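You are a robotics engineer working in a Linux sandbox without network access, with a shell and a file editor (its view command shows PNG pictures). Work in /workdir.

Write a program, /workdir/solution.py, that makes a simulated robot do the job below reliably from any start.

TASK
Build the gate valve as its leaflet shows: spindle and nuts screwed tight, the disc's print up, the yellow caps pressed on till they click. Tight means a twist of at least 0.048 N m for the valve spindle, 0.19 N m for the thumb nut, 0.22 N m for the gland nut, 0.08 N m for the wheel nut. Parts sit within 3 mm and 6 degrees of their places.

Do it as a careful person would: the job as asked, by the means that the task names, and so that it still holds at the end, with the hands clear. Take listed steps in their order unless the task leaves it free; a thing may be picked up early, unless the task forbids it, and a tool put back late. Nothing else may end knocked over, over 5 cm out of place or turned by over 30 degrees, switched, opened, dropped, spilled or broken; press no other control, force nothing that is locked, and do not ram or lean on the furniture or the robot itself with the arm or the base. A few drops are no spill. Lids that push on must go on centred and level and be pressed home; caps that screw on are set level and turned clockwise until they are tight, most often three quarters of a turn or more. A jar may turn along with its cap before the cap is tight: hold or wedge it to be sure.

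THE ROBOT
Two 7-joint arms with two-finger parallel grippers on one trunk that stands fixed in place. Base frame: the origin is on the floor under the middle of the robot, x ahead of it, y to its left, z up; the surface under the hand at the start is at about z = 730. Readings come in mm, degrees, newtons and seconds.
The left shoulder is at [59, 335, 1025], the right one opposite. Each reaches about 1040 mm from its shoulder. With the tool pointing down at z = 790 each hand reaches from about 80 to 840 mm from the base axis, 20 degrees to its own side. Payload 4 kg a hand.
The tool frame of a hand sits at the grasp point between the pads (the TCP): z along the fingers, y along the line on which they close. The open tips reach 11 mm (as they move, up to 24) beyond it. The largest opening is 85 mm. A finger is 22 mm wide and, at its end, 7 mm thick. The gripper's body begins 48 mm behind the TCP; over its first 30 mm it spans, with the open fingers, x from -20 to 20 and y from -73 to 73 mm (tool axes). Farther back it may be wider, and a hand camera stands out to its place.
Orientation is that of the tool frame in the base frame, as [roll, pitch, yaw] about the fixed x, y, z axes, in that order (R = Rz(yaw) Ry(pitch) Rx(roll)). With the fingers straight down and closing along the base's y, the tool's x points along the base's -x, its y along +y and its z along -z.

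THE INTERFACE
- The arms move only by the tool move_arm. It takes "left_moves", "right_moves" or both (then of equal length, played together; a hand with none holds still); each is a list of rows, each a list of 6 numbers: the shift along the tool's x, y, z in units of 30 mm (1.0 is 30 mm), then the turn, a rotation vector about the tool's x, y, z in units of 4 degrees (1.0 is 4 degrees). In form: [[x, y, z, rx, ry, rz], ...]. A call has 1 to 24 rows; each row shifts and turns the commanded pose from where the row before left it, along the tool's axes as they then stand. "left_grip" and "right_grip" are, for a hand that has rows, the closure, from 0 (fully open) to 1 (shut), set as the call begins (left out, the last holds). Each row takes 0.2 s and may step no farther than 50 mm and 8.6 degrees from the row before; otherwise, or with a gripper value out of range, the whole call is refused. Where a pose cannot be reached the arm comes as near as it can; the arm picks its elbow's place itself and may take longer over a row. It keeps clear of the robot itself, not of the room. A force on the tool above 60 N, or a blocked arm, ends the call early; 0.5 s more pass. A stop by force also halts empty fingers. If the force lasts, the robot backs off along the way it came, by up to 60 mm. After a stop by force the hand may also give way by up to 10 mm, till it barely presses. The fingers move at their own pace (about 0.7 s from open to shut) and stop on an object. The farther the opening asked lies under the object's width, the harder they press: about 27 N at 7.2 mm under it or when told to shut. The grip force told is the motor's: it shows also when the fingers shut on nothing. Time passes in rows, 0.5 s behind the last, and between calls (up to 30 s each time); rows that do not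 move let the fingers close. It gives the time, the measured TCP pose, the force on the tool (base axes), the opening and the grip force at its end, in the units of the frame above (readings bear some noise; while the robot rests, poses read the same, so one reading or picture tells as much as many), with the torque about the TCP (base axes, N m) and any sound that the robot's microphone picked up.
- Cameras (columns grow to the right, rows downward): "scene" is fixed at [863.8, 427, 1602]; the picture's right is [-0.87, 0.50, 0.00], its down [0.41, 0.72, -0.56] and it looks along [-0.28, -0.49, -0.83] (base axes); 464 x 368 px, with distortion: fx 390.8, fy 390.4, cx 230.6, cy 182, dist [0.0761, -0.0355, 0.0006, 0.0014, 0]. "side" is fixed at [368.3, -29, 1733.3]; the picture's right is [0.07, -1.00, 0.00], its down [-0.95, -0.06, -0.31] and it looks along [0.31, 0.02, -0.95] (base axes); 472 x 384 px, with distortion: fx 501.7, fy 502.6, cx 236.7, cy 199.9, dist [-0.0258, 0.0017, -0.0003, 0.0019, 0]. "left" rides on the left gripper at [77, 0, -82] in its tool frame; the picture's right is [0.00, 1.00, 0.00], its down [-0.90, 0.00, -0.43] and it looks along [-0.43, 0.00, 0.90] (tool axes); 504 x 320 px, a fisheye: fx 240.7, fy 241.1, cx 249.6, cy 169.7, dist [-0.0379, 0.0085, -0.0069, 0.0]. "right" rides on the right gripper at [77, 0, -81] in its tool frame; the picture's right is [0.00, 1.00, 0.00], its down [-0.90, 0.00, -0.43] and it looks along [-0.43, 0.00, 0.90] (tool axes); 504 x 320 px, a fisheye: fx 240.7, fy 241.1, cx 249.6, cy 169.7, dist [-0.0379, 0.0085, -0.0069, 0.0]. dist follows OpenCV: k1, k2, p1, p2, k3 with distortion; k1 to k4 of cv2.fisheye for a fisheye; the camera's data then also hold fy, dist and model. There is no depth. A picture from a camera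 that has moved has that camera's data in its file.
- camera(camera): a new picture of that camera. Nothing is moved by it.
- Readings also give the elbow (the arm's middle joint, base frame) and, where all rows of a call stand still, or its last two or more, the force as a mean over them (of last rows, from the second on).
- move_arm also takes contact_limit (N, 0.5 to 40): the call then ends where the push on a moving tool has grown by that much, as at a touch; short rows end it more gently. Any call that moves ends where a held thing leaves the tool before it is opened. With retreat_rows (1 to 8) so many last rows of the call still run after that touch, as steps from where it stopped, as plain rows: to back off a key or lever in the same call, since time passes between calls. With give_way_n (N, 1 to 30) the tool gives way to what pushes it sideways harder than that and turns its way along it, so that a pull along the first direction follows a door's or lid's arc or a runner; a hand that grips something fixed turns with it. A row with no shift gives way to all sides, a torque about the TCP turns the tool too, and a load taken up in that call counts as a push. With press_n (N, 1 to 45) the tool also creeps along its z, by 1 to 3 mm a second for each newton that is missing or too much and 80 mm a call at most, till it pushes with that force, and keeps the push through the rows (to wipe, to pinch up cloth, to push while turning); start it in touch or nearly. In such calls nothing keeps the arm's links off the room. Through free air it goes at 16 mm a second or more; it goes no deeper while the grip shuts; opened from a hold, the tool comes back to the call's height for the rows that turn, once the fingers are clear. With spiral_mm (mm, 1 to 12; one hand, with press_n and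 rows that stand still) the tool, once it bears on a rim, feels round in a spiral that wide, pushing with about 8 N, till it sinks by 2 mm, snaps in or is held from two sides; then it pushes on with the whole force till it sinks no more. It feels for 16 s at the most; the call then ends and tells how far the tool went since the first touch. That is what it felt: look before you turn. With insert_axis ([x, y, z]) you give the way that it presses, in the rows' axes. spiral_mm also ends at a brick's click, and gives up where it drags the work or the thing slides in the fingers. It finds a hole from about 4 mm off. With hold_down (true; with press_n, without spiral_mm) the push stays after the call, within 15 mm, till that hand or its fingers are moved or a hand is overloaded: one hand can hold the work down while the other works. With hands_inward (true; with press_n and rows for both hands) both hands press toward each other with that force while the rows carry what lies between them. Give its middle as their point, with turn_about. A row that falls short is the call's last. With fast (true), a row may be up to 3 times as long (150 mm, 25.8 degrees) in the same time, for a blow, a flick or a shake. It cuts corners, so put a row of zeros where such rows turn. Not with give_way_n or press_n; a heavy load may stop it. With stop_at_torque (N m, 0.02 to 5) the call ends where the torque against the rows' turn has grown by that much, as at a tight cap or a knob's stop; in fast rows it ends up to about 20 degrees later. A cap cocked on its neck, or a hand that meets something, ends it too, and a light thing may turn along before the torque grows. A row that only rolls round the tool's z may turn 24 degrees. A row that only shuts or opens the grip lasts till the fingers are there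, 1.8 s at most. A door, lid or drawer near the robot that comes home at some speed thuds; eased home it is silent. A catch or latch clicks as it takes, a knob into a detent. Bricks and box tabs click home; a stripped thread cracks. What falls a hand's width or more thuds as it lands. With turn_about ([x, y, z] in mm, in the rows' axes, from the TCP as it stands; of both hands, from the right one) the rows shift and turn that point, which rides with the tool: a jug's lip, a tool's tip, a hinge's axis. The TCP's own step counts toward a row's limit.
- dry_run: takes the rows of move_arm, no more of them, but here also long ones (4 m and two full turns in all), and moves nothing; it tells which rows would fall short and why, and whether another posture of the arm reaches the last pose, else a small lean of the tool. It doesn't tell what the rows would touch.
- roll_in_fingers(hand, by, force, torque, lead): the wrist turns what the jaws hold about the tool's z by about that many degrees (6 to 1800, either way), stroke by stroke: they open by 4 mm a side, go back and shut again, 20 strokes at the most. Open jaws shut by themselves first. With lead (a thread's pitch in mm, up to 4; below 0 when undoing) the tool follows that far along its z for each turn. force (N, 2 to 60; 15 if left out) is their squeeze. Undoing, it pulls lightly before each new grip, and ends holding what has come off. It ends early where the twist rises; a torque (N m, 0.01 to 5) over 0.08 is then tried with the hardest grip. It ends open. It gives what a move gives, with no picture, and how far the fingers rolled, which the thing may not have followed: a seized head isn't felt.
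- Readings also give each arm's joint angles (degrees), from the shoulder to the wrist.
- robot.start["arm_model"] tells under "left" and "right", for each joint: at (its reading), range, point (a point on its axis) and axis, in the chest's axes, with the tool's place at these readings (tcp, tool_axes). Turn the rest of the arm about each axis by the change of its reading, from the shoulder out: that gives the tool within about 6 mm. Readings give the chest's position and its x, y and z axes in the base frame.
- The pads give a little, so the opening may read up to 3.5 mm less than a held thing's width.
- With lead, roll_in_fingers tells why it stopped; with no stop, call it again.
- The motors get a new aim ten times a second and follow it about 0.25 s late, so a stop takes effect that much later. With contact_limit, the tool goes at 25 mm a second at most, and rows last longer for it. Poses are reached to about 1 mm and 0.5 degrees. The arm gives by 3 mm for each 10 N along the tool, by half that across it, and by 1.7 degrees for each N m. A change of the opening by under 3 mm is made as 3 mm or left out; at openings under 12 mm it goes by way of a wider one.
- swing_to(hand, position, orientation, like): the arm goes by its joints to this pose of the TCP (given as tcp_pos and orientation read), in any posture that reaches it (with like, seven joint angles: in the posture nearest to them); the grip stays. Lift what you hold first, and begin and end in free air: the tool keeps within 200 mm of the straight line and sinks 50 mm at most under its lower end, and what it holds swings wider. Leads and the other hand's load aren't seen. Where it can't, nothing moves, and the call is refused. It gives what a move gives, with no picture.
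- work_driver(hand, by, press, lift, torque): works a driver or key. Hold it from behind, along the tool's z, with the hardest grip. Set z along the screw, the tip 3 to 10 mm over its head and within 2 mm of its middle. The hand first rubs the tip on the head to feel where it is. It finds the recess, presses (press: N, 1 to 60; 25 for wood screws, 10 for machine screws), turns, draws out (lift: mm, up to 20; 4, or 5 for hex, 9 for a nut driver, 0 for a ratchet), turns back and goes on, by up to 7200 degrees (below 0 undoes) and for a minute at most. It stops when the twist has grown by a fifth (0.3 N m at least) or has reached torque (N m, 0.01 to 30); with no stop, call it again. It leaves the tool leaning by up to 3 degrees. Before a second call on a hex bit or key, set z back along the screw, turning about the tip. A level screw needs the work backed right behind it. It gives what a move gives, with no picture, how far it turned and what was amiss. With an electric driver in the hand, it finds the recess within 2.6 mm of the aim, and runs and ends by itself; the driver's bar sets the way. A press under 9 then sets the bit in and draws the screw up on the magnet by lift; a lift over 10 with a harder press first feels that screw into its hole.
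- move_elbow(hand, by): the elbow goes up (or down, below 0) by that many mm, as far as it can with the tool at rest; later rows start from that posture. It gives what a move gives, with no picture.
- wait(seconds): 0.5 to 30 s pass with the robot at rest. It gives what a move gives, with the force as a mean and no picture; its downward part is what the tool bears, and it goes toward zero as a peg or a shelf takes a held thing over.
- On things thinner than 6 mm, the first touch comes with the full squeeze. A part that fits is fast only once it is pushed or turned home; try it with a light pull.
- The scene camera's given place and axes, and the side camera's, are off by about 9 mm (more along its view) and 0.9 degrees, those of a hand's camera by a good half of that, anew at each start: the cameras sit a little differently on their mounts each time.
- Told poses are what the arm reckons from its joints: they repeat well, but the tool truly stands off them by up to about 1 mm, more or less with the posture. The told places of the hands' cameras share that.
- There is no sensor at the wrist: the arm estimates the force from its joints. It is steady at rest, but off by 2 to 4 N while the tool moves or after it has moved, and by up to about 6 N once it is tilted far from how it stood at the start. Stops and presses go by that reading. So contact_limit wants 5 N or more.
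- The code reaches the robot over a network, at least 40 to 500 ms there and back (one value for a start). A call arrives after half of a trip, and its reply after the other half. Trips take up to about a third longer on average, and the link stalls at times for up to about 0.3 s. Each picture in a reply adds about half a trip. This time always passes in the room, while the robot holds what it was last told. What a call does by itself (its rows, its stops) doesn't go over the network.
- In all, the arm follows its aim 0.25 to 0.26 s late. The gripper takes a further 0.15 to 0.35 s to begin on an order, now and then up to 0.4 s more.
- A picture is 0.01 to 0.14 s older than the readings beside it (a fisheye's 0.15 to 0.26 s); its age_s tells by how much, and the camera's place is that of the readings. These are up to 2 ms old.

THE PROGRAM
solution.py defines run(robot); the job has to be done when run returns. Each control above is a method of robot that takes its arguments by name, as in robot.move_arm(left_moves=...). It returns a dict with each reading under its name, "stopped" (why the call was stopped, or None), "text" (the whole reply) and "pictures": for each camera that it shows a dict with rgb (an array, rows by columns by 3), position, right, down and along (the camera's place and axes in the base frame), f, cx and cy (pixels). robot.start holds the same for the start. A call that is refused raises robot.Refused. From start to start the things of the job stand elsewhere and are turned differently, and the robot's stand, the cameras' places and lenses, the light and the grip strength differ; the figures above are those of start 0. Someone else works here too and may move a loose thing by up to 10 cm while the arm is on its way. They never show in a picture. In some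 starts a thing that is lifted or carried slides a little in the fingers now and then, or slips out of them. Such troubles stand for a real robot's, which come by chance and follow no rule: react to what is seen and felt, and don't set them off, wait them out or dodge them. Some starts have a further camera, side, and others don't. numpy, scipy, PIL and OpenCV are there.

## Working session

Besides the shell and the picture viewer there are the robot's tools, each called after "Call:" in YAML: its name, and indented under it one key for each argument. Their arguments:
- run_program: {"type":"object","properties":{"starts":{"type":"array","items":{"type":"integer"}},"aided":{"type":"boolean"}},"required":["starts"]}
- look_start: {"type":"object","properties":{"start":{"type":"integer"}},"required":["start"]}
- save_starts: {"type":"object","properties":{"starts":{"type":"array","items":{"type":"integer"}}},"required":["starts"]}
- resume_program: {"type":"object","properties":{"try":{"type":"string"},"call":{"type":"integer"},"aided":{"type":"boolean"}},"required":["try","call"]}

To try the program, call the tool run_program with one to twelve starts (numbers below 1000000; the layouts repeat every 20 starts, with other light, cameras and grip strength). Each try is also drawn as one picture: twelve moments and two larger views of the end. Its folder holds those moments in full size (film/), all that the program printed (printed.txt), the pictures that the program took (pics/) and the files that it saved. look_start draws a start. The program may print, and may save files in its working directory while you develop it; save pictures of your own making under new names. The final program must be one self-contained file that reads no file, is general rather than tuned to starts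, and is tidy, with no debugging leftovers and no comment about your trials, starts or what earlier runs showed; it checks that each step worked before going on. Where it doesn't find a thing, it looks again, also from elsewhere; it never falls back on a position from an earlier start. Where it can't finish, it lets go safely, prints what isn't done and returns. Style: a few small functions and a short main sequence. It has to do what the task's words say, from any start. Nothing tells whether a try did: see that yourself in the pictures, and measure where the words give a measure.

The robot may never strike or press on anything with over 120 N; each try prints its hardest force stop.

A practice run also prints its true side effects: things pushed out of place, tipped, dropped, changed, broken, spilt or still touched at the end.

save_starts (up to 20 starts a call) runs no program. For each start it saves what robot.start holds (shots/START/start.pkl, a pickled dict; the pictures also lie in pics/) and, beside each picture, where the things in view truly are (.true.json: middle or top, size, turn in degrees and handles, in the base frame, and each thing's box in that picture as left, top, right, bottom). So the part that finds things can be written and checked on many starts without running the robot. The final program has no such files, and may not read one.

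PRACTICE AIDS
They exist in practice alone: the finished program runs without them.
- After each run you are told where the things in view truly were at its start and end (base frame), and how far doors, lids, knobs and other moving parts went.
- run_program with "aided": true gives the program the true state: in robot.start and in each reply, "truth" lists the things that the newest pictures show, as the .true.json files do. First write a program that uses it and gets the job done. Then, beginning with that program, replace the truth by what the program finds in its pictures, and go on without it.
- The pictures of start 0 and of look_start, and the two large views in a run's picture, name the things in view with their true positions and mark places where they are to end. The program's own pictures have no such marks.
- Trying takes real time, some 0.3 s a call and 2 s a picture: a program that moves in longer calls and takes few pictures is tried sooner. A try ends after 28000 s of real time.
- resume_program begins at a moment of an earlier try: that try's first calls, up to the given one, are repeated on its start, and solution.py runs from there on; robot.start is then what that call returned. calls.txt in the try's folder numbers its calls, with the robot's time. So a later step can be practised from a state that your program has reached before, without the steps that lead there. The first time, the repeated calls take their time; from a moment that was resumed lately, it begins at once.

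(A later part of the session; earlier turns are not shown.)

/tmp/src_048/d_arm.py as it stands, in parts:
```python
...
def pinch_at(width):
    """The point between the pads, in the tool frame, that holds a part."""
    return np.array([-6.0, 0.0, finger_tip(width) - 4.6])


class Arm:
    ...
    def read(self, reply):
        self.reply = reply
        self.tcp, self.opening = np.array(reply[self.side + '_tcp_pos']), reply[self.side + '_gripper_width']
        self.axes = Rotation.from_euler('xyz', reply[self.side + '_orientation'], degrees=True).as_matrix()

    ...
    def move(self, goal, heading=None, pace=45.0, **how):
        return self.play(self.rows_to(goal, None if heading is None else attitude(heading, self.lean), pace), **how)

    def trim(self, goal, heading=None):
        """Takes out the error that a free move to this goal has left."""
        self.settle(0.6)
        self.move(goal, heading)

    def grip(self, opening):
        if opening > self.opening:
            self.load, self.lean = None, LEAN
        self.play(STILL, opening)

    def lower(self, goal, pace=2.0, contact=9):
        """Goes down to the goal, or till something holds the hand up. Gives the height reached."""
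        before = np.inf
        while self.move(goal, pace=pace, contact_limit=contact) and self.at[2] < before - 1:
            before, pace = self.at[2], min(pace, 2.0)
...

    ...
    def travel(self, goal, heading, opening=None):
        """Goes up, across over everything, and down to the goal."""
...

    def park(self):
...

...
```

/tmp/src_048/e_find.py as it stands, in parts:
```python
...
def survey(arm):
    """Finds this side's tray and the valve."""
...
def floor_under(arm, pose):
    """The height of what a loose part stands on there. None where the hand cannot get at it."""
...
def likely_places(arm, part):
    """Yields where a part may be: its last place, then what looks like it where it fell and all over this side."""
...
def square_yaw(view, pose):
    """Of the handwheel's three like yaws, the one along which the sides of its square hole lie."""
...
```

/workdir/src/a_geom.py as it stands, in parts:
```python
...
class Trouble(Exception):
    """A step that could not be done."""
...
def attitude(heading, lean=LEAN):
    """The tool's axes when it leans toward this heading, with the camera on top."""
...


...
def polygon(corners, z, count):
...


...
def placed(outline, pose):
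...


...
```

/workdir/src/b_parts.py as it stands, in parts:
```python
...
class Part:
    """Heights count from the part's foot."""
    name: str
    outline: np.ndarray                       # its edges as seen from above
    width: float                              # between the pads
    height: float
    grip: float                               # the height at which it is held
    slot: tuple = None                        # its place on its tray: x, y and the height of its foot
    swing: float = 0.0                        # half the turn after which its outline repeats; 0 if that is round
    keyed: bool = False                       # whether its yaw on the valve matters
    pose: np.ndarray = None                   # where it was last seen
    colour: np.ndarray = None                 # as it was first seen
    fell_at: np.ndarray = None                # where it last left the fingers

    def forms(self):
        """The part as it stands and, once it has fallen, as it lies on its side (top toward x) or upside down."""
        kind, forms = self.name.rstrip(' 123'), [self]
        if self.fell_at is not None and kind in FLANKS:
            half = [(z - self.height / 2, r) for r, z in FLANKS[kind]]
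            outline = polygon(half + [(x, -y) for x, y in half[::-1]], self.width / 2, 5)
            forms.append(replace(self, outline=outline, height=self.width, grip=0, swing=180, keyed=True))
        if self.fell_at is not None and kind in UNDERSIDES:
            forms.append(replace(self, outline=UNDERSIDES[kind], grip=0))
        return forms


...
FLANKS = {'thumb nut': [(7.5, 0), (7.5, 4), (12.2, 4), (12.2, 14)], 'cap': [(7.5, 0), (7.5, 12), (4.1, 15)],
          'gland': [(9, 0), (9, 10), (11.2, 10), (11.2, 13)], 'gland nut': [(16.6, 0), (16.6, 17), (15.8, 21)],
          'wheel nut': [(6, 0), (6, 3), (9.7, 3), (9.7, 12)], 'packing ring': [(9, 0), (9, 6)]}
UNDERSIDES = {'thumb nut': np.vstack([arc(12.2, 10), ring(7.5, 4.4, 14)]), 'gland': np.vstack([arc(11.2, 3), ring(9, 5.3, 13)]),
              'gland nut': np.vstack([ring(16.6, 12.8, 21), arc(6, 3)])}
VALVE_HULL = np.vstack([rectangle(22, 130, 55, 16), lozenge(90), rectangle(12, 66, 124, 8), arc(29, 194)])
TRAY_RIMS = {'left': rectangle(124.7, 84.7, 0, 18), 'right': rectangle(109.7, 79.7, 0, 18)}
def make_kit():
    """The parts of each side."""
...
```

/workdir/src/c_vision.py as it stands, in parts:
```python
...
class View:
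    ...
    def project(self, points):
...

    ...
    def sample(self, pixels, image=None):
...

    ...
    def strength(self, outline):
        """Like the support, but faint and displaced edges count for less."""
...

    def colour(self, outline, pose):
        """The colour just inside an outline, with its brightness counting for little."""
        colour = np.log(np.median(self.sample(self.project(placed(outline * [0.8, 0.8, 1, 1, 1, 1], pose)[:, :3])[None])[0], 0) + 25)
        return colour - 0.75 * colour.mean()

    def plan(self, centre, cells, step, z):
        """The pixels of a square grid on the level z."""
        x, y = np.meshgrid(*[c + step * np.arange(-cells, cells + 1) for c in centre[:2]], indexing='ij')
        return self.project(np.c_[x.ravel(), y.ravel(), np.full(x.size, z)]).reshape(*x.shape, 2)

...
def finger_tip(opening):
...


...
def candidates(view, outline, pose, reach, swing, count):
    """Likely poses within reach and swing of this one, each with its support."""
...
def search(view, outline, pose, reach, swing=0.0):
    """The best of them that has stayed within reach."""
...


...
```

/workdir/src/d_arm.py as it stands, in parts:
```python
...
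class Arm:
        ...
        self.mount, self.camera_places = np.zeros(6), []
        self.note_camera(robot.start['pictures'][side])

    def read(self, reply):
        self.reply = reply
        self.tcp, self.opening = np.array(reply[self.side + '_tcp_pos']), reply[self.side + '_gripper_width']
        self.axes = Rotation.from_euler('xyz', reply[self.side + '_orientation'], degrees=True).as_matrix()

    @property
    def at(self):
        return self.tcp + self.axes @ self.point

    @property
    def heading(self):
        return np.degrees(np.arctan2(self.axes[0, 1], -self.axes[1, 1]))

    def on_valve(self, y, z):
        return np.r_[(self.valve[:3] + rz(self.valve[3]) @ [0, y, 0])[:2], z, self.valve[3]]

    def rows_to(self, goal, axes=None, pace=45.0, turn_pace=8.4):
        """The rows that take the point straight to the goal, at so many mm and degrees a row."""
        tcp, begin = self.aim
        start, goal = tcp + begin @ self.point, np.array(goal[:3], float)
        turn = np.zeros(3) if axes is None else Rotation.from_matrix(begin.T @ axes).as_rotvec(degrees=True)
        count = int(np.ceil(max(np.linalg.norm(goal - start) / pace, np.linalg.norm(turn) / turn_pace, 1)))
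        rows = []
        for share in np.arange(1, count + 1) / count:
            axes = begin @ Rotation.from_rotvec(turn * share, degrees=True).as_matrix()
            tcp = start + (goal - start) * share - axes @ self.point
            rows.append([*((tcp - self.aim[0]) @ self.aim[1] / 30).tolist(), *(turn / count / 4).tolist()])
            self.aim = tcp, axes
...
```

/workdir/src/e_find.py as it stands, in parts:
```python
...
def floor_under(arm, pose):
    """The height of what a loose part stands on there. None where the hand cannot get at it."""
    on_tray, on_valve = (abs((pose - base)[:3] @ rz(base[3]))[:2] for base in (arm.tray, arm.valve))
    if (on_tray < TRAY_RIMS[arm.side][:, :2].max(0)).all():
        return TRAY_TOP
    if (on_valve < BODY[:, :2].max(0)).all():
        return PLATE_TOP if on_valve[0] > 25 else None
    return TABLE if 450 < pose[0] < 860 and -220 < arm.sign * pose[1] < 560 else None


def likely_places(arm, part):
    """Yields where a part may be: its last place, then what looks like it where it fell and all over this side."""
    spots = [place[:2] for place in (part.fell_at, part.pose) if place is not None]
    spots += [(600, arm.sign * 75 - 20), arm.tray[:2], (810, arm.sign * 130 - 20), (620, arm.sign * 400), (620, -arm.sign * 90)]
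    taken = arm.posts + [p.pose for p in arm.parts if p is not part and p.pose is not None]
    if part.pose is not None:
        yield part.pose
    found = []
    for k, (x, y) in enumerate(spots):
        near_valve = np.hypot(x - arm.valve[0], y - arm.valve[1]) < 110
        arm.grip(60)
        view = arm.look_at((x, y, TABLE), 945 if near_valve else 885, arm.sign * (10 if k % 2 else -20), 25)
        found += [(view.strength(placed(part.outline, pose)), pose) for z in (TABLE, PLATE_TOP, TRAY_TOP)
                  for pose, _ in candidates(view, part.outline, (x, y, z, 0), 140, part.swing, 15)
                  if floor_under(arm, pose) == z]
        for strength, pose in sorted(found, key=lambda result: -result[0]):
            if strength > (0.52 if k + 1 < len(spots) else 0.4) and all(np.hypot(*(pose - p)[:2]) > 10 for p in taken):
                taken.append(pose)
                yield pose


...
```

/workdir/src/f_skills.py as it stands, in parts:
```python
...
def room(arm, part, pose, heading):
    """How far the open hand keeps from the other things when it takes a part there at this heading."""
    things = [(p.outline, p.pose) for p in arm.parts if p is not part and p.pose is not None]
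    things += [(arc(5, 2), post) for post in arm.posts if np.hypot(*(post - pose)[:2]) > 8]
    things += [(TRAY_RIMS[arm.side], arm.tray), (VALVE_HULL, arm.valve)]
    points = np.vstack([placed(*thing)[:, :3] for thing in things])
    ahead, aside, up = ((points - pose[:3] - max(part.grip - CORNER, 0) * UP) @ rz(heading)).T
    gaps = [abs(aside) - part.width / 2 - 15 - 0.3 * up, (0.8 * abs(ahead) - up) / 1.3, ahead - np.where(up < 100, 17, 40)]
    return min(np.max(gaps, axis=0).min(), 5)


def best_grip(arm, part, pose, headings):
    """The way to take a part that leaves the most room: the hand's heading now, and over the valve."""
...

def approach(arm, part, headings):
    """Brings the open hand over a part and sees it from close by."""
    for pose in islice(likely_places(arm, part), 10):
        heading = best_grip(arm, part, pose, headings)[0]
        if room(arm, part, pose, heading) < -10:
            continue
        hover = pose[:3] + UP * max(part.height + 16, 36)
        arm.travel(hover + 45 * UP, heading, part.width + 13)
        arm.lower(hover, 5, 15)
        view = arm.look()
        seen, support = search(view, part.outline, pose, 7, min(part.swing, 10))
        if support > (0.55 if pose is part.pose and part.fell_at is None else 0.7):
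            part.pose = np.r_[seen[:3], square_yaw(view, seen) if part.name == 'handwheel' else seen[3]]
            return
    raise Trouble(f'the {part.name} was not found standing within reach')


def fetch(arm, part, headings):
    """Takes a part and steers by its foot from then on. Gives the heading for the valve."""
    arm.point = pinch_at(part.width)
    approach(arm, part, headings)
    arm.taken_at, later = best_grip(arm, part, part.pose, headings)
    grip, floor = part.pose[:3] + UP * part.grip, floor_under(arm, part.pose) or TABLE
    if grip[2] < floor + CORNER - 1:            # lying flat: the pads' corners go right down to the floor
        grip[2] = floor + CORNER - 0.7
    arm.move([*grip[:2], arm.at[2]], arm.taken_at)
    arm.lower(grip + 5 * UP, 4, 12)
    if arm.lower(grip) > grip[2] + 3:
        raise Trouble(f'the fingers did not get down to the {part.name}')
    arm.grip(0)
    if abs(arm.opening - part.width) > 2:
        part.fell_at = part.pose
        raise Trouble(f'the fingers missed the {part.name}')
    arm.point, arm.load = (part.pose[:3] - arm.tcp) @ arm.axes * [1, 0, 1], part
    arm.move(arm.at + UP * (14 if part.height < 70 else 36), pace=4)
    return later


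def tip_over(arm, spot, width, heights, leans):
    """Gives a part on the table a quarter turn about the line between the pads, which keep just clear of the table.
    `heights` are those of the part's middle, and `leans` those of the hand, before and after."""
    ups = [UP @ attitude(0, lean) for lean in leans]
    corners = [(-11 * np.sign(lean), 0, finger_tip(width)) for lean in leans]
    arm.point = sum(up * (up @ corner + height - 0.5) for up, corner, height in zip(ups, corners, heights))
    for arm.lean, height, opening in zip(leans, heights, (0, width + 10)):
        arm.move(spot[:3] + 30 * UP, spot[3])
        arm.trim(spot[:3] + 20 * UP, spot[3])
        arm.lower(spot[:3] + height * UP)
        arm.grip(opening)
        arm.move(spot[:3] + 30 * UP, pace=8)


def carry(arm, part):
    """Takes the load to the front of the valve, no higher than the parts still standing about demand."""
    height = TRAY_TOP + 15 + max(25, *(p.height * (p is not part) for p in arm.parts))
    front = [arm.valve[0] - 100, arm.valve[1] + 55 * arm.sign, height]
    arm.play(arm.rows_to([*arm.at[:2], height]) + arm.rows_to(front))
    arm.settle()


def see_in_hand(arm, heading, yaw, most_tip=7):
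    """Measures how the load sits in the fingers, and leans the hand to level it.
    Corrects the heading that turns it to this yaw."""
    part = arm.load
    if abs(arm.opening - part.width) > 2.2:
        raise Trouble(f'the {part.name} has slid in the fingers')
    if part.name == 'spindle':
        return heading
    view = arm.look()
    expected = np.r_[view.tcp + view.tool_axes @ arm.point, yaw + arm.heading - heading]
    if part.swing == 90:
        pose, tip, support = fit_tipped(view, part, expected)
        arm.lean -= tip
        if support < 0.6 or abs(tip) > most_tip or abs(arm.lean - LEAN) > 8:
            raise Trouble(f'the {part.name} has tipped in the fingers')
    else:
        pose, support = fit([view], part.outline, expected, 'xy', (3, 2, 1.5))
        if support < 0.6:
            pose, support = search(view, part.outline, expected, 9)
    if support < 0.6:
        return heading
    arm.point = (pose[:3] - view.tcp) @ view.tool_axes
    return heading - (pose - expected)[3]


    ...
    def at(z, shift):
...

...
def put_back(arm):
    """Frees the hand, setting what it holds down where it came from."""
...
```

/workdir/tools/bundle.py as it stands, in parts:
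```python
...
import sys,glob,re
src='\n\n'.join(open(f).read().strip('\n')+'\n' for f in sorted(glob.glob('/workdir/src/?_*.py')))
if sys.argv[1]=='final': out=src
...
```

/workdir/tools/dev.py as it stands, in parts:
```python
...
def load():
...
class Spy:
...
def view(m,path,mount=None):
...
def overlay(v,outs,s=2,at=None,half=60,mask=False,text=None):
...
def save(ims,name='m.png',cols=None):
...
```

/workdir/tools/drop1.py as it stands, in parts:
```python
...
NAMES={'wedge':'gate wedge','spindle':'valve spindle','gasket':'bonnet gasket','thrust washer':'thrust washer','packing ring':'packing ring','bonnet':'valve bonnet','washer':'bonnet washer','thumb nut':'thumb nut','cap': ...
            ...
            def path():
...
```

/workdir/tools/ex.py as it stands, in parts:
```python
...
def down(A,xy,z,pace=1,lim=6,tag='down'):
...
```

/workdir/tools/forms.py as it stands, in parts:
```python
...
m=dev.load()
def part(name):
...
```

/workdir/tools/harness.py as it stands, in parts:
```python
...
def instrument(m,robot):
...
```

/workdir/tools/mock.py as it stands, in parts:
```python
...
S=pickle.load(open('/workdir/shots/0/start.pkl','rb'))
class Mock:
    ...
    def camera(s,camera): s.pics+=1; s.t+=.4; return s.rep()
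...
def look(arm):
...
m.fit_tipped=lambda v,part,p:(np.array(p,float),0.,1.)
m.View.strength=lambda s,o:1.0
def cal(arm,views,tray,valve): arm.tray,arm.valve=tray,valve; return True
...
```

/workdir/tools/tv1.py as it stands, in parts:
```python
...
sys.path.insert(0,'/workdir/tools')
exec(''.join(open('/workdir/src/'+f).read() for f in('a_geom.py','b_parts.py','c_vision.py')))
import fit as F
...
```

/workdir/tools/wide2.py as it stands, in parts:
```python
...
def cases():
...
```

View /workdir/view/m.png

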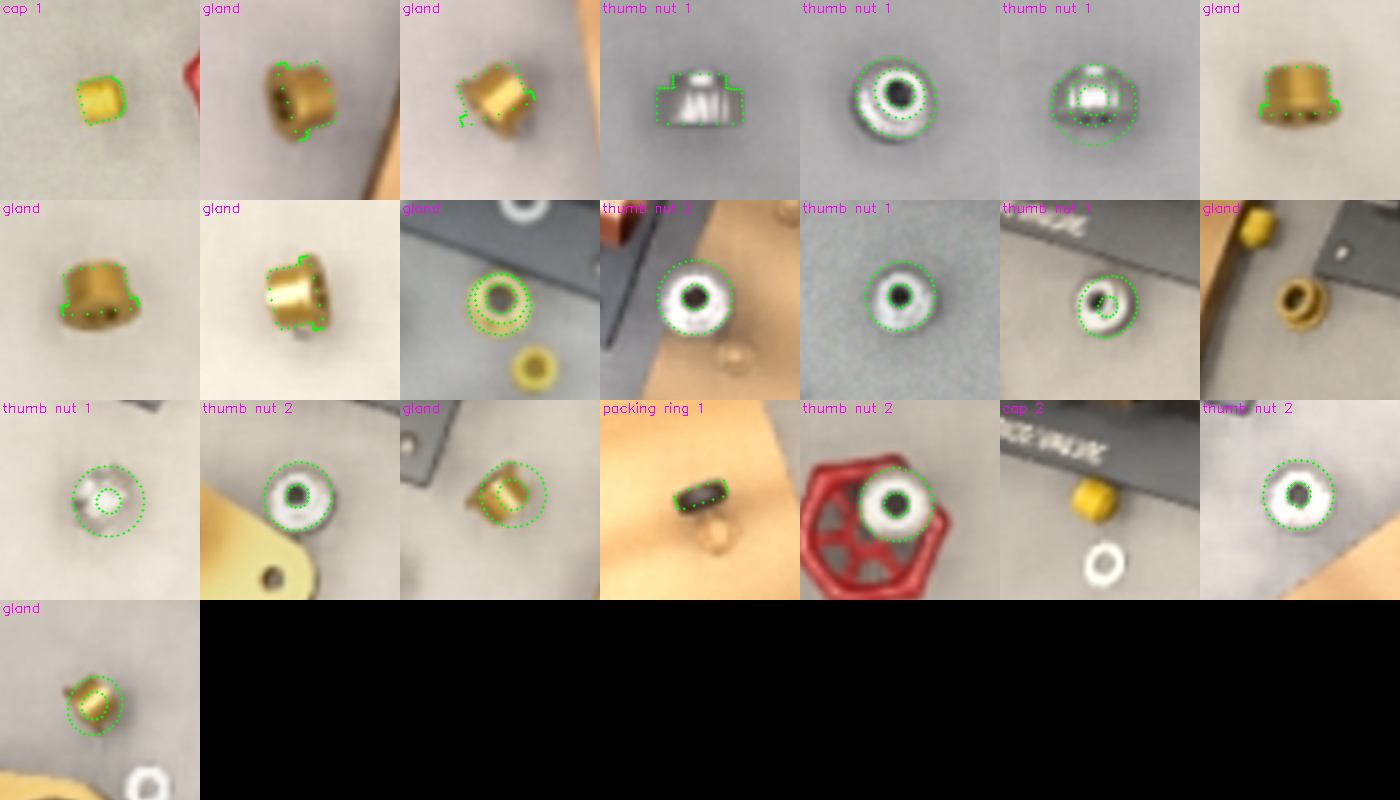

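```bash
cd /workdir; cat > tools/wide3.py <<'E'
import sys,glob,pickle,re,time; sys.path.insert(0,'tools')
import dev,numpy as np
from forms import m,part
from wide2 import cases
def clutter(v,f,q):
    size=np.hypot(f.outline[:,0],f.outline[:,1]).max()
    ring=v.project(m.placed(m.arc(size+5,f.height/2,count=32),q)[:,:3]); c=v.sample(ring[None])[0]
    inner=v.sample(v.project(m.placed(f.outline*[.75,.75,1,1,1,1],q)[:,:3])[None])[0]
    bg=np.median(c,0); 
    return np.mean(np.minimum(np.linalg.norm(c-bg,axis=1)/50,1)), np.mean(np.minimum(np.linalg.norm(inner-bg,axis=1)/50,1))
if __name__=='__main__':
  ims=[]
  for run,n,name,true in cases():
    v=dev.view(m,f'{run}/v{n:04d}.pkl'); p=part(name); t=time.time()
    ray=v.axes[2]-0.15*v.axes[1]; c=v.position+ray*(730-v.position[2])/ray[2]
    found=[(v.strength(m.placed(f.outline,q)),k,q,f,*clutter(v,f,q)) for k,f in enumerate(p.forms()) for z in (true[2],) for q,s in m.candidates(v,f.outline,(c[0],c[1],z,0),140,f.swing,15)]
    sc=lambda r:r[0]-0.6*r[4]
    found.sort(key=lambda r:-sc(r)); hit=[i for i,r in enumerate(found) if np.hypot(*(r[2][:2]-true[:2]))<8]
    sh=lambda r:f'f{r[1]} t{r[0]:.2f} k{r[4]:.2f} i{r[5]:.2f}'
    false=[r for i,r in enumerate(found) if i not in hit][:2]
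    print(run[5:],n,name,'|',*[f'#{i} '+sh(found[i]) for i in hit[:1]],'| false',' , '.join(sh(r) for r in false))
    ims+=[dev.overlay(v,[m.placed(r[3].outline,r[2])],3,r[2]+[0,0,8,0],25,text=name) for r in false]
  dev.save(ims,cols=10)
E
python3 tools/wide3.py
```

```text
048_start96 579 cap 1 | #0 f1 t0.88 k0.14 i1.00 | false f1 t0.71 k0.42 i1.00 , f1 t0.56 k0.34 i0.84
048_start97 845 gland | #0 f1 t0.59 k0.42 i1.00 | false f2 t0.27 k0.30 i0.86 , f1 t0.47 k0.67 i1.00
048_start97 849 gland | #3 f0 t0.34 k0.40 i1.00 | false f0 t0.49 k0.36 i1.00 , f2 t0.39 k0.38 i1.00
049_start1 83 thumb nut 1 | #0 f1 t0.50 k0.12 i0.95 | false f1 t0.55 k0.24 i0.96 , f2 t0.43 k0.23 i0.87
049_start1 101 thumb nut 1 | #0 f2 t0.77 k0.09 i0.84 | false f1 t0.37 k0.35 i0.76 , f1 t0.32 k0.37 i0.81
049_start1 119 thumb nut 1 | #0 f2 t0.44 k0.15 i0.80 | false f1 t0.52 k0.66 i1.00 , f1 t0.53 k0.67 i1.00
049_start3 74 gland | #0 f1 t0.68 k0.19 i1.00 | false f1 t0.65 k0.46 i0.98 , f1 t0.46 k0.28 i0.94
049_start3 93 gland | #0 f1 t0.63 k0.11 i1.00 | false f1 t0.37 k0.63 i0.56 , f2 t0.18 k0.41 i0.39
049_start3 114 gland | #0 f1 t0.71 k0.23 i0.98 | false f0 t0.30 k0.39 i0.52 , f1 t0.56 k0.83 i0.85
039_start0 208 gland | #0 f2 t0.66 k0.50 i0.99 | false f2 t0.43 k0.26 i0.85 , f1 t0.34 k0.16 i0.86
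039_start1 139 thumb nut 2 | #6 f1 t0.51 k0.56 i0.98 | false f2 t0.49 k0.17 i0.49 , f0 t0.40 k0.20 i0.99
039_start10 114 thumb nut 1 | #0 f0 t0.67 k0.21 i0.84 | false f0 t0.62 k0.35 i1.00 , f2 t0.53 k0.38 i0.97
039_start14 115 thumb nut 1 | #3 f0 t0.53 k0.45 i0.84 | false f0 t0.71 k0.32 i1.00 , f0 t0.64 k0.40 i0.99
039_start14 204 gland | | false f2 t0.50 k0.42 i1.00 , f2 t0.43 k0.39 i0.82
039_start3 115 thumb nut 1 | #0 f0 t0.40 k0.17 i0.78 | false f2 t0.41 k0.42 i0.60 , f0 t0.44 k0.59 i0.73
039_start3 139 thumb nut 2 | #0 f0 t0.66 k0.42 i0.82 | false f0 t0.43 k0.14 i0.78 , f2 t0.38 k0.12 i0.69
039_start3 205 gland | #0 f0 t0.40 k0.18 i0.89 | false f2 t0.49 k0.40 i0.85 , f0 t0.29 k0.15 i0.78
039_start3 373 packing ring 1 | #2 f1 t0.65 k0.49 i1.00 | false f1 t0.64 k0.35 i1.00 , f0 t0.61 k0.31 i1.00
039_start5 139 thumb nut 2 | #2 f0 t0.67 k0.74 i1.00 | false f2 t0.37 k0.07 i0.52 , f0 t0.30 k0.07 i0.24
039_start5 184 cap 2 | | false f1 t0.73 k0.39 i1.00 , f0 t0.68 k0.34 i0.68
039_start7 140 thumb nut 2 | #3 f0 t0.59 k0.41 i0.86 | false f0 t0.76 k0.24 i1.00 , f2 t0.58 k0.23 i0.99
039_start8 207 gland | #1 f0 t0.33 k0.26 i0.94 | false f1 t0.60 k0.70 i1.00 , f1 t0.40 k0.45 i0.97
```

View /workdir/view/m.png

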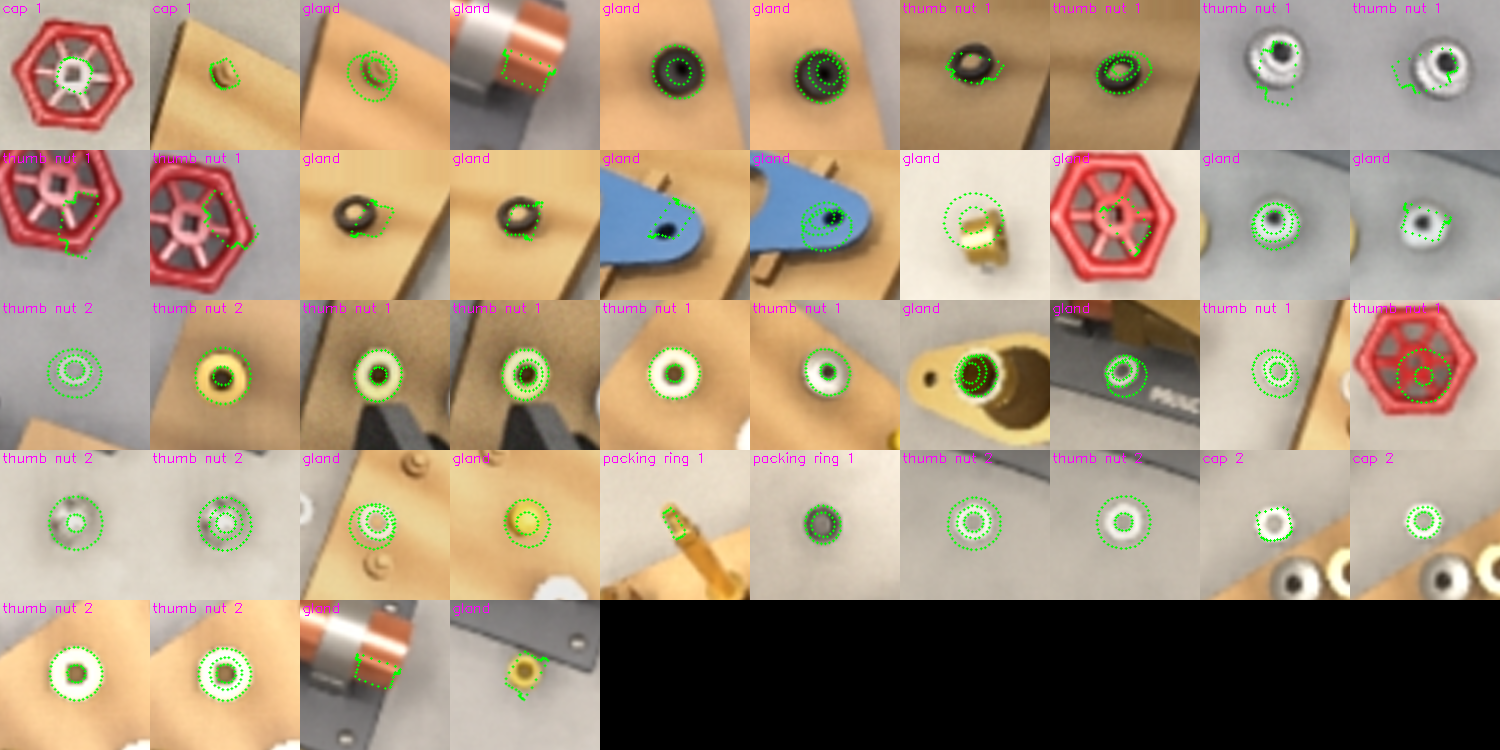

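```bash
cd /workdir; cat > tools/tints.py <<'E'
import sys,glob,pickle,re,time,collections; sys.path.insert(0,'tools')
import dev,numpy as np
from forms import m,part
R=collections.defaultdict(list); ims=collections.defaultdict(list)
for run in sorted(glob.glob('runs/048_*')):
    L=open(run+'/trace.txt').read().split('\n')
    for k,l in enumerate(L):
        g=re.search(r'fetch (.*) w\d',l)
        if not g: continue
        name=g.group(1); n=int(re.search(r' v(\d+)',L[k-1]).group(1)); pose=np.array([float(x) for x in L[k-2].split('[')[1].strip(']').split()])
        v=dev.view(m,f'{run}/v{n:04d}.pkl'); p=part(name); pose,s=m.search(v,p.outline,pose,7,min(p.swing,10))
        r=np.hypot(p.outline[:,0],p.outline[:,1]); o=p.outline[r>r.max()-1]
        c=np.log(np.median(v.sample(v.project(m.placed(o*[.8,.8,1,1,1,1],pose)[:,:3])[None])[0],0)+25)
        R[name.rstrip(' 123')].append([c[0]-c[1],c[1]-c[2],c.mean(),s,v.strength(m.placed(p.outline,pose))]); ims[name.rstrip(' 123')].append(dev.overlay(v,[],1,pose+[0,0,p.height,0],50))
for k,r in R.items(): print(k,len(r),np.min(r,0),np.median(r,0),np.max(r,0))
dev.save([i for k in ('thumb nut','cap','gland','gland nut','wheel nut','packing ring','disc','washer') for i in ims[k][:11]],cols=11)
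E
python3 tools/tints.py
```

```text
wedge 12 [0.06 0.5  5.02 0.84 0.59] [0.15 0.53 5.22 0.94 0.69] [0.21 0.59 5.42 1.   0.86]
spindle 12 [0.11 0.43 4.94 0.63 0.39] [0.15 0.51 5.15 0.79 0.53] [0.21 0.6  5.29 0.95 0.65]
gasket 12 [-0.11 -0.09  4.5   0.88  0.63] [-0.01 -0.02  4.65  0.99  0.72] [0.04 0.06 4.81 1.   0.77]
thrust washer 12 [-0.01  0.03  5.19  1.    0.83] [0.03 0.07 5.35 1.   0.86] [0.09 0.12 5.46 1.   0.89]
bonnet 11 [0.   0.04 4.34 0.85 0.56] [0.07 0.08 4.5  0.88 0.65] [0.1  0.13 4.96 0.95 0.7 ]
washer 22 [-0.   -0.    5.38  1.    0.81] [0.01 0.02 5.58 1.   0.9 ] [0.05 0.03 5.63 1.   0.95]
thumb nut 23 [0.01 0.   5.03 0.77 0.44] [0.04 0.06 5.22 0.9  0.54] [0.07 0.1  5.41 0.94 0.63]
cap 22 [0.18 1.11 4.64 1.   0.5 ] [0.21 1.21 4.79 1.   0.64] [0.25 1.41 4.88 1.   0.82]
packing ring 37 [-0.03 -0.02  4.22  0.77  0.6 ] [0.02 0.01 4.44 1.   0.73] [0.08 0.06 4.7  1.   0.88]
gland 11 [-0.    0.03  5.49  1.    0.84] [0.01 0.1  5.55 1.   0.89] [0.02 0.38 5.6  1.   0.95]
gland nut 11 [-0.    0.06  5.38  1.    0.78] [0.01 0.19 5.54 1.   0.86] [0.04 0.43 5.61 1.   0.92]
handwheel 11 [ 0.69 -0.03  4.71  0.76  0.51] [0.82 0.   4.86 0.87 0.63] [0.91 0.05 4.97 0.95 0.68]
disc 11 [-0.01 -0.    5.47  1.    0.82] [0.01 0.   5.6  1.   0.91] [0.04 0.03 5.63 1.   0.94]
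wheel nut 11 [ 0.03 -0.01  4.11  1.    0.7 ] [0.08 0.06 4.2  1.   0.86] [0.11 0.08 4.28 1.   0.89]
```

View /workdir/view/m.png

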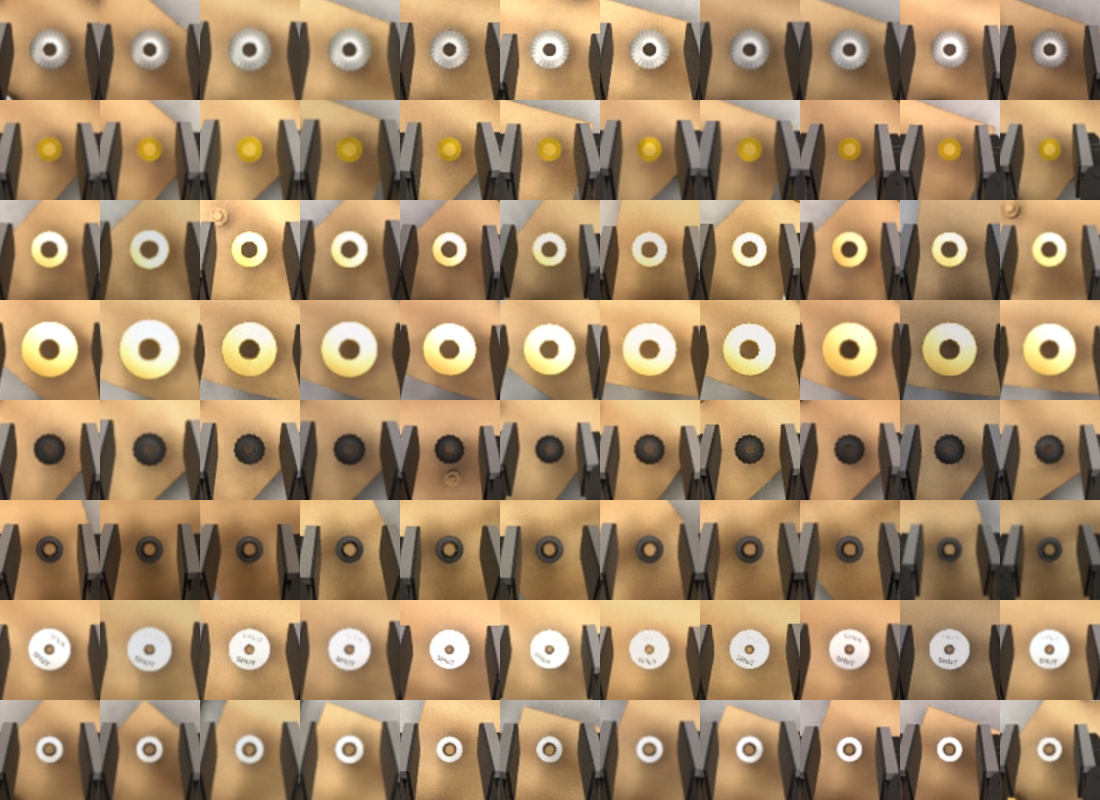

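```bash
cd /workdir; cp -r src /tmp/src_049; python3 - <<'E'
import re
def sub(f,a,b):
    s=open('src/'+f).read(); assert s.count(a)==1,(f,a,s.count(a)); open('src/'+f,'w').write(s.replace(a,b))
sub('b_parts.py',"""    colour: np.ndarray = None                 # as it was first seen
""","")
sub('b_parts.py','''    def forms(self):
        """The part as it stands and, once it has fallen, as it lies on its side (top toward x) or upside down."""
        kind, forms = self.name.rstrip(' 123'), [self]
        if self.fell_at is not None and kind in FLANKS:
            half = [(z - self.height / 2, r) for r, z in FLANKS[kind]]
            outline = polygon(half + [(x, -y) for x, y in half[::-1]], self.width / 2, 5)
            forms.append(replace(self, outline=outline, height=self.width, grip=0, swing=180, keyed=True))
        if self.fell_at is not None and kind in UNDERSIDES:
            forms.append(replace(self, outline=UNDERSIDES[kind], grip=0))
        return forms
''','''    @property
    def kind(self):
        return self.name.rstrip(' 123')

    def forms(self):
        """The part as it stands and, once it has fallen, as it lies on its side (top toward x) or upside down."""
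        forms = [self]
        if self.fell_at is not None and self.kind in FLANKS:
            half = [(z - self.height / 2, r) for r, z in FLANKS[self.kind]]
            outline = polygon(half + [(x, -y) for x, y in half[::-1]], self.width / 2, 5)
            forms.append(replace(self, outline=outline, height=self.width, grip=0, swing=180, keyed=True))
        if self.fell_at is not None and self.kind in UNDERSIDES:
            forms.append(replace(self, outline=UNDERSIDES[self.kind], grip=0))
        return forms
''')
sub('b_parts.py',"VALVE_HULL =","""GREY, BRASS, YELLOW = (0.03, 0), (0.1, 0.35), (0.2, 1.05)
TINTS = {'thumb nut': GREY, 'wheel nut': GREY, 'packing ring': GREY, 'gland': BRASS, 'gland nut': BRASS, 'cap': YELLOW}
VALVE_HULL =""")
s=open('src/c_vision.py').read(); a=s.index('    def colour('); b=s.index('    def plan(')
s=s[:a]+'''    def has_tint(self, part, pose):
        """Whether a small part's colour is seen there, by the logarithms of red to green and of green to blue."""
        if part.kind not in TINTS:
            return True
        inside = placed(part.outline * [0.8, 0.8, 1, 1, 1, 1], pose)[:, :3]
        colour = np.median(self.sample(self.project(inside)[None])[0], axis=0)
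        return (abs(-np.diff(np.log(colour + 25)) - TINTS[part.kind]) < (0.2, 0.45)).all()

'''+s[b:]
open('src/c_vision.py','w').write(s)
sub('e_find.py',"-220 < arm.sign","-130 < arm.sign")
sub('e_find.py',"""        found += [(view.strength(placed(part.outline, pose)), pose) for z in (TABLE, PLATE_TOP, TRAY_TOP)
                  for pose, _ in candidates(view, part.outline, (x, y, z, 0), 140, part.swing, 15)
                  if floor_under(arm, pose) == z]
""","""        found += [(view.strength(placed(form.outline, pose)), pose)
                  for form in part.forms() for z in (TABLE, PLATE_TOP, TRAY_TOP)
                  for pose, _ in candidates(view, form.outline, (x, y, z, 0), 140, form.swing, 20)
                  if floor_under(arm, pose) == z and view.has_tint(form, pose)]
""")
sub('e_find.py',"""            if strength > (0.52 if k + 1 < len(spots) else 0.4) and all(np.hypot(*(pose - p)[:2]) > 10 for p in taken):
""","""            if strength > (0.52 if k + 1 < len(spots) else 0.33) and all(np.hypot(*(pose - p)[:2]) > 10 for p in taken):
""")
sub('f_skills.py',"if p is not part and p.pose is not None]","if p.name != part.name and p.pose is not None]")
sub('f_skills.py',"(p is not part) for p","(p.name != part.name) for p")
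s=open('src/f_skills.py').read(); a=s.index('def approach('); b=s.index('    arm.taken_at, later')
s=s[:a]+'''def approach(arm, part, headings):
    """Brings the open hand over a part and sees it from close by. Gives it in the form in which it is there."""
    arm.point = pinch_at(part.width)
    for pose in islice(likely_places(arm, part), 10):
        heading = best_grip(arm, part, pose, headings)[0]
        if room(arm, part, pose, heading) < -10:
            continue
        hover = pose[:3] + UP * max(max(form.height for form in part.forms()) + 16, 36)
        arm.travel(hover + 45 * UP, heading, part.width + 13)
        arm.lower(hover, 5, 15)
        view, fallen = arm.look(), part.fell_at is not None
        sights = [(form, *search(view, form.outline, pose, 10 if fallen else 7, form.swing if fallen else min(form.swing, 10)))
                  for form in part.forms()]
        sights = [(form, seen) for form, seen, support in sights
                  if support > (0.55 if pose is part.pose and not fallen else 0.7) and view.has_tint(form, seen)]
        if sights:
            form, seen = max(sights, key=lambda sight: view.strength(placed(sight[0].outline, sight[1])))
            form.pose = part.pose = np.r_[seen[:3], square_yaw(view, seen) if part.name == 'handwheel' else seen[3]]
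            return form
    raise Trouble(f'the {part.name} was not found within reach')


def take(arm, part, headings):
    """Takes the part under the hand and steers by its foot from then on. Gives the heading for the valve."""
'''+s[b:]
a=s.index('def tip_over('); b=s.index('def carry('); c=s.index('def see_in_hand(')
s=s[:a]+s[b:c]+'''def tip_over(arm, part, form):
    """Sets a fallen part down on the free table and gives it a quarter turn toward upright, by leaning the hand."""
    take(arm, form, (0,))
    top_ahead = form.keyed and np.cos(np.radians(arm.taken_at - form.pose[3])) > 0
    leans = (-15, 68) if top_ahead else (68, -15)
    middles = form.height / 2, max((part.height + part.width - form.height) / 2, 7)
    spot, heading = np.array([520, 20, TABLE]), -10 * arm.sign
    carry(arm, form)
    arm.travel(spot + 15 * UP, heading)
    arm.lower(spot - UP)
    arm.grip(part.width + 7)
    part.pose, part.fell_at = np.r_[spot, 0], spot
    ups = np.array([UP @ attitude(0, lean) for lean in leans])
    corners = np.array([(-11 * np.sign(lean), 0, finger_tip(part.width)) for lean in leans])
    arm.point = np.linalg.pinv(ups) @ ((ups * corners).sum(1) + middles - 0.5)    # the pads just clear the table
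    clear = spot + (max(middles) + 8) * UP
    for lean, middle, opening in zip(leans, middles, (0, part.width + 13)):
        arm.move(clear, pace=8)
        arm.lean = lean
        arm.move(clear, heading)
        arm.trim(clear, heading)
        arm.lower(spot + middle * UP)
        arm.grip(opening)
    arm.move(spot + 60 * UP, pace=8)
    arm.move(spot + 100 * UP, heading)


def fetch(arm, part, headings):
    """Finds a part, stands it up if it has fallen over, and takes it. Gives the heading for the valve."""
    for _ in range(4):
        form = approach(arm, part, headings)
        if form is part:
            return take(arm, part, headings)
        tip_over(arm, part, form)
    raise Trouble(f'the {part.name} does not stand up')


'''+s[c:]
s=s.replace("""        if support < 0.6:
            pose, support = search(view, part.outline, expected, 9)
""","""        if support < 0.6:
            pose, support = search(view, part.outline, expected, 9)
            support -= 0.15                   # a match found farther off has to be a clearer one
""")
open('src/f_skills.py','w').write(s)
E
cat > tools/exp_tip.py <<'E'
import sys; sys.path.insert(0,'/workdir/tools')
import dev,harness,pickle,traceback,os,numpy as np
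from drop1 import NAMES
def ticket(tag):
    for k in range(100):
        try: os.mkdir(f'/tmp/ticket_{tag}_{k}'); return k
        except FileExistsError: pass
def setup(robot,side='right'):
    m=dev.load(); robot=dev.Spy(robot); say=harness.instrument(m,robot)
    kit=m.make_kit(); arms={side:m.Arm(robot,side,parts) for side,parts in kit.items()}
    for a in arms.values(): a.park()
    A=arms[side]; m.survey(A)
    b=kit['left'][-1]; b.fell_at=np.array([600,30,730]); m.fetch(A,b,(0,)); A.travel([600,A.sign*470,750],-30*A.sign); A.lower([600,A.sign*470,729],4); A.grip(45); A.point=m.pinch_at(20); A.move([*A.at[:2],900])
    b.pose=np.array([600,A.sign*470,730,0.])
    return m,robot,say,arms,A
def main(robot,tag,cases):
    name,kind=cases[ticket(tag)%len(cases)]; side='left' if 'ring' in name else 'right'
    m,robot,say,arms,A=setup(robot,side); part=next(p for p in A.parts if p.name==name); UP=m.UP
    def truth(tag):
        r=robot.camera(camera='scene'); t=[t for t in r['truth'] if t['name']==NAMES[name.rstrip(' 123')] and abs(t['centre'][1])<130 and t['centre'][0]<700]
        print(name,tag,robot.n,[(q['centre'],q['yaw'],q['tilt']) for q in t])
    tip=m.tip_over
    def logged(arm,part,form):
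        tip(arm,part,form); truth(f'after tip of form keyed={form.keyed} grip={form.grip}')
    # lay it over: treated as the upside-down form, it gets its top forward
    form=m.approach(A,part,(20,)); logged(A,part,m.replace(form))
    if kind=='flip':
        f=m.approach(A,part,(20,)); f.pose=f.pose+[0,0,0,180]; logged(A,part,f)
    # set it down elsewhere, turned
    f=m.approach(A,part,(20,)); m.take(A,f,(0,)); there=np.array([650,-A.sign*20,730.]); h={'side':60,'back':-100,'flip':0}[kind]*-A.sign
    A.travel(there+15*UP,h); A.lower(there-UP); A.grip(part.width+12); A.move(there+100*UP); truth('laid')
    part.pose=None; part.fell_at=there+[20,-30,0]; m.tip_over=logged
    for k in range(2):
        try: m.fetch(A,part,(20,)); truth('fetched'); break
        except m.Trouble as e: print(e); m.put_back(A)
    print('end',robot.n,robot.t)
E
cat > solution.py <<'E'
import sys; sys.path.insert(0,'/workdir/tools')
import exp_tip
def run(robot): exp_tip.main(robot,'b',[('thumb nut 1','flip'),('gland','side'),('cap 1','back'),('packing ring 1','side'),('wheel nut','side')])
E
sed -i 's/m.View.strength=lambda s,o:1.0/m.View.strength=lambda s,o:1.0; m.View.has_tint=lambda *a:True/' tools/mock.py; python3 tools/mock.py; grep -n NAMES tools/drop1.py | head -3
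cat > /tmp/t.py <<'E'
import sys; sys.path.insert(0,'tools')
import re,glob,dev,numpy as np
from forms import m,part
bad=0;N=0
for run in sorted(glob.glob('runs/048_*')+glob.glob('runs/043_*')):
    L=open(run+'/trace.txt').read().split('\n')
    for k,l in enumerate(L):
        g=re.search(r'fetch (.*) w\d',l)
        if not g: continue
        name=g.group(1); p=part(name)
        if p.kind not in m.TINTS: continue
        n=int(re.search(r' v(\d+)',L[k-1]).group(1)); pose=np.array([float(x) for x in L[k-2].split('[')[1].strip(']').split()])
        v=dev.view(m,f'{run}/v{n:04d}.pkl'); S=[(f,*m.search(v,f.outline,pose,10,f.swing)) for f in p.forms()]; N+=1
        T=[round(v.strength(m.placed(f.outline,q))*(s>.7),2) for f,q,s in S]
        if not v.has_tint(p,S[0][1]) or np.argmax(T) or not T[0]: print(run,name,v.has_tint(p,S[0][1]),T)
print(N)
E
python3 /tmp/t.py
```

```text
wedge 43; spindle 172; gasket 41; thrust washer 53; bonnet 73; washer 1 45; washer 2 39; thumb nut 1 270; thumb nut 2 270; cap 1 52; cap 2 49; packing ring 1 51; packing ring 2 45; packing ring 3 46; gland 45; gland nut 204; handwheel 52; disc 37; wheel nut 253; 
 1916.0000000001673 971 103
3:NAMES={'wedge':'gate wedge','spindle':'valve spindle','gasket':'bonnet gasket','thrust washer':'thrust washer','packing ring':'packing ring','bonnet':'valve bonnet','washer':'bonnet washer','thumb nut':'thumb nut','cap':'stud cap','gland':'packing gland','gland nut':'gland nut','disc':'wheel disc','wheel nut':'wheel nut','handwheel':'spare handwheel'}
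34:            name=NAMES[part.name.rstrip(' 123')]; slots=[p.pose for p in arm.parts if p.pose is not None]+[q for nm,q in known if nm==name]
runs/043_start87 cap 1 False [np.float64(0.89), np.float64(0.0)]
226
```

```bash
cd /workdir; cat > /tmp/t2.py <<'E'
import sys; sys.path.insert(0,'tools')
import re,glob,dev,numpy as np
from forms import m,part
run='runs/043_start87'; L=open(run+'/trace.txt').read().split('\n')
for k,l in enumerate(L):
    if 'fetch cap' in l:
        p=part('cap 1'); n=int(re.search(r' v(\d+)',L[k-1]).group(1)); pose=np.array([float(x) for x in L[k-2].split('[')[1].strip(']').split()])
        v=dev.view(m,f'{run}/v{n:04d}.pkl'); q=m.search(v,p.outline,pose,10)[0]
        c=np.median(v.sample(v.project(m.placed(p.outline*[.8,.8,1,1,1,1],q)[:,:3])[None])[0],axis=0); print(c,-np.diff(np.log(c+25)))
E
python3 /tmp/t2.py
python3 - <<'E'
def sub(f,a,b):
    s=open('/workdir/src/'+f).read(); assert s.count(a)==1,(f,a,s.count(a)); open('/workdir/src/'+f,'w').write(s.replace(a,b))
sub('c_vision.py',"""        return (abs(-np.diff(np.log(colour + 25)) - TINTS[part.kind]) < (0.2, 0.45)).all()
""","""        tint = np.minimum(-np.diff(np.log(colour + 25)), 1.2)
        return (abs(tint - TINTS[part.kind]) < (0.2, 0.45)).all()
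""")
E
python3 /tmp/t.py
```

```text
[234.94 175.34  19.6 ] [0.26 1.5 ]
[234.56 174.53  23.54] [0.26 1.41]
226
```

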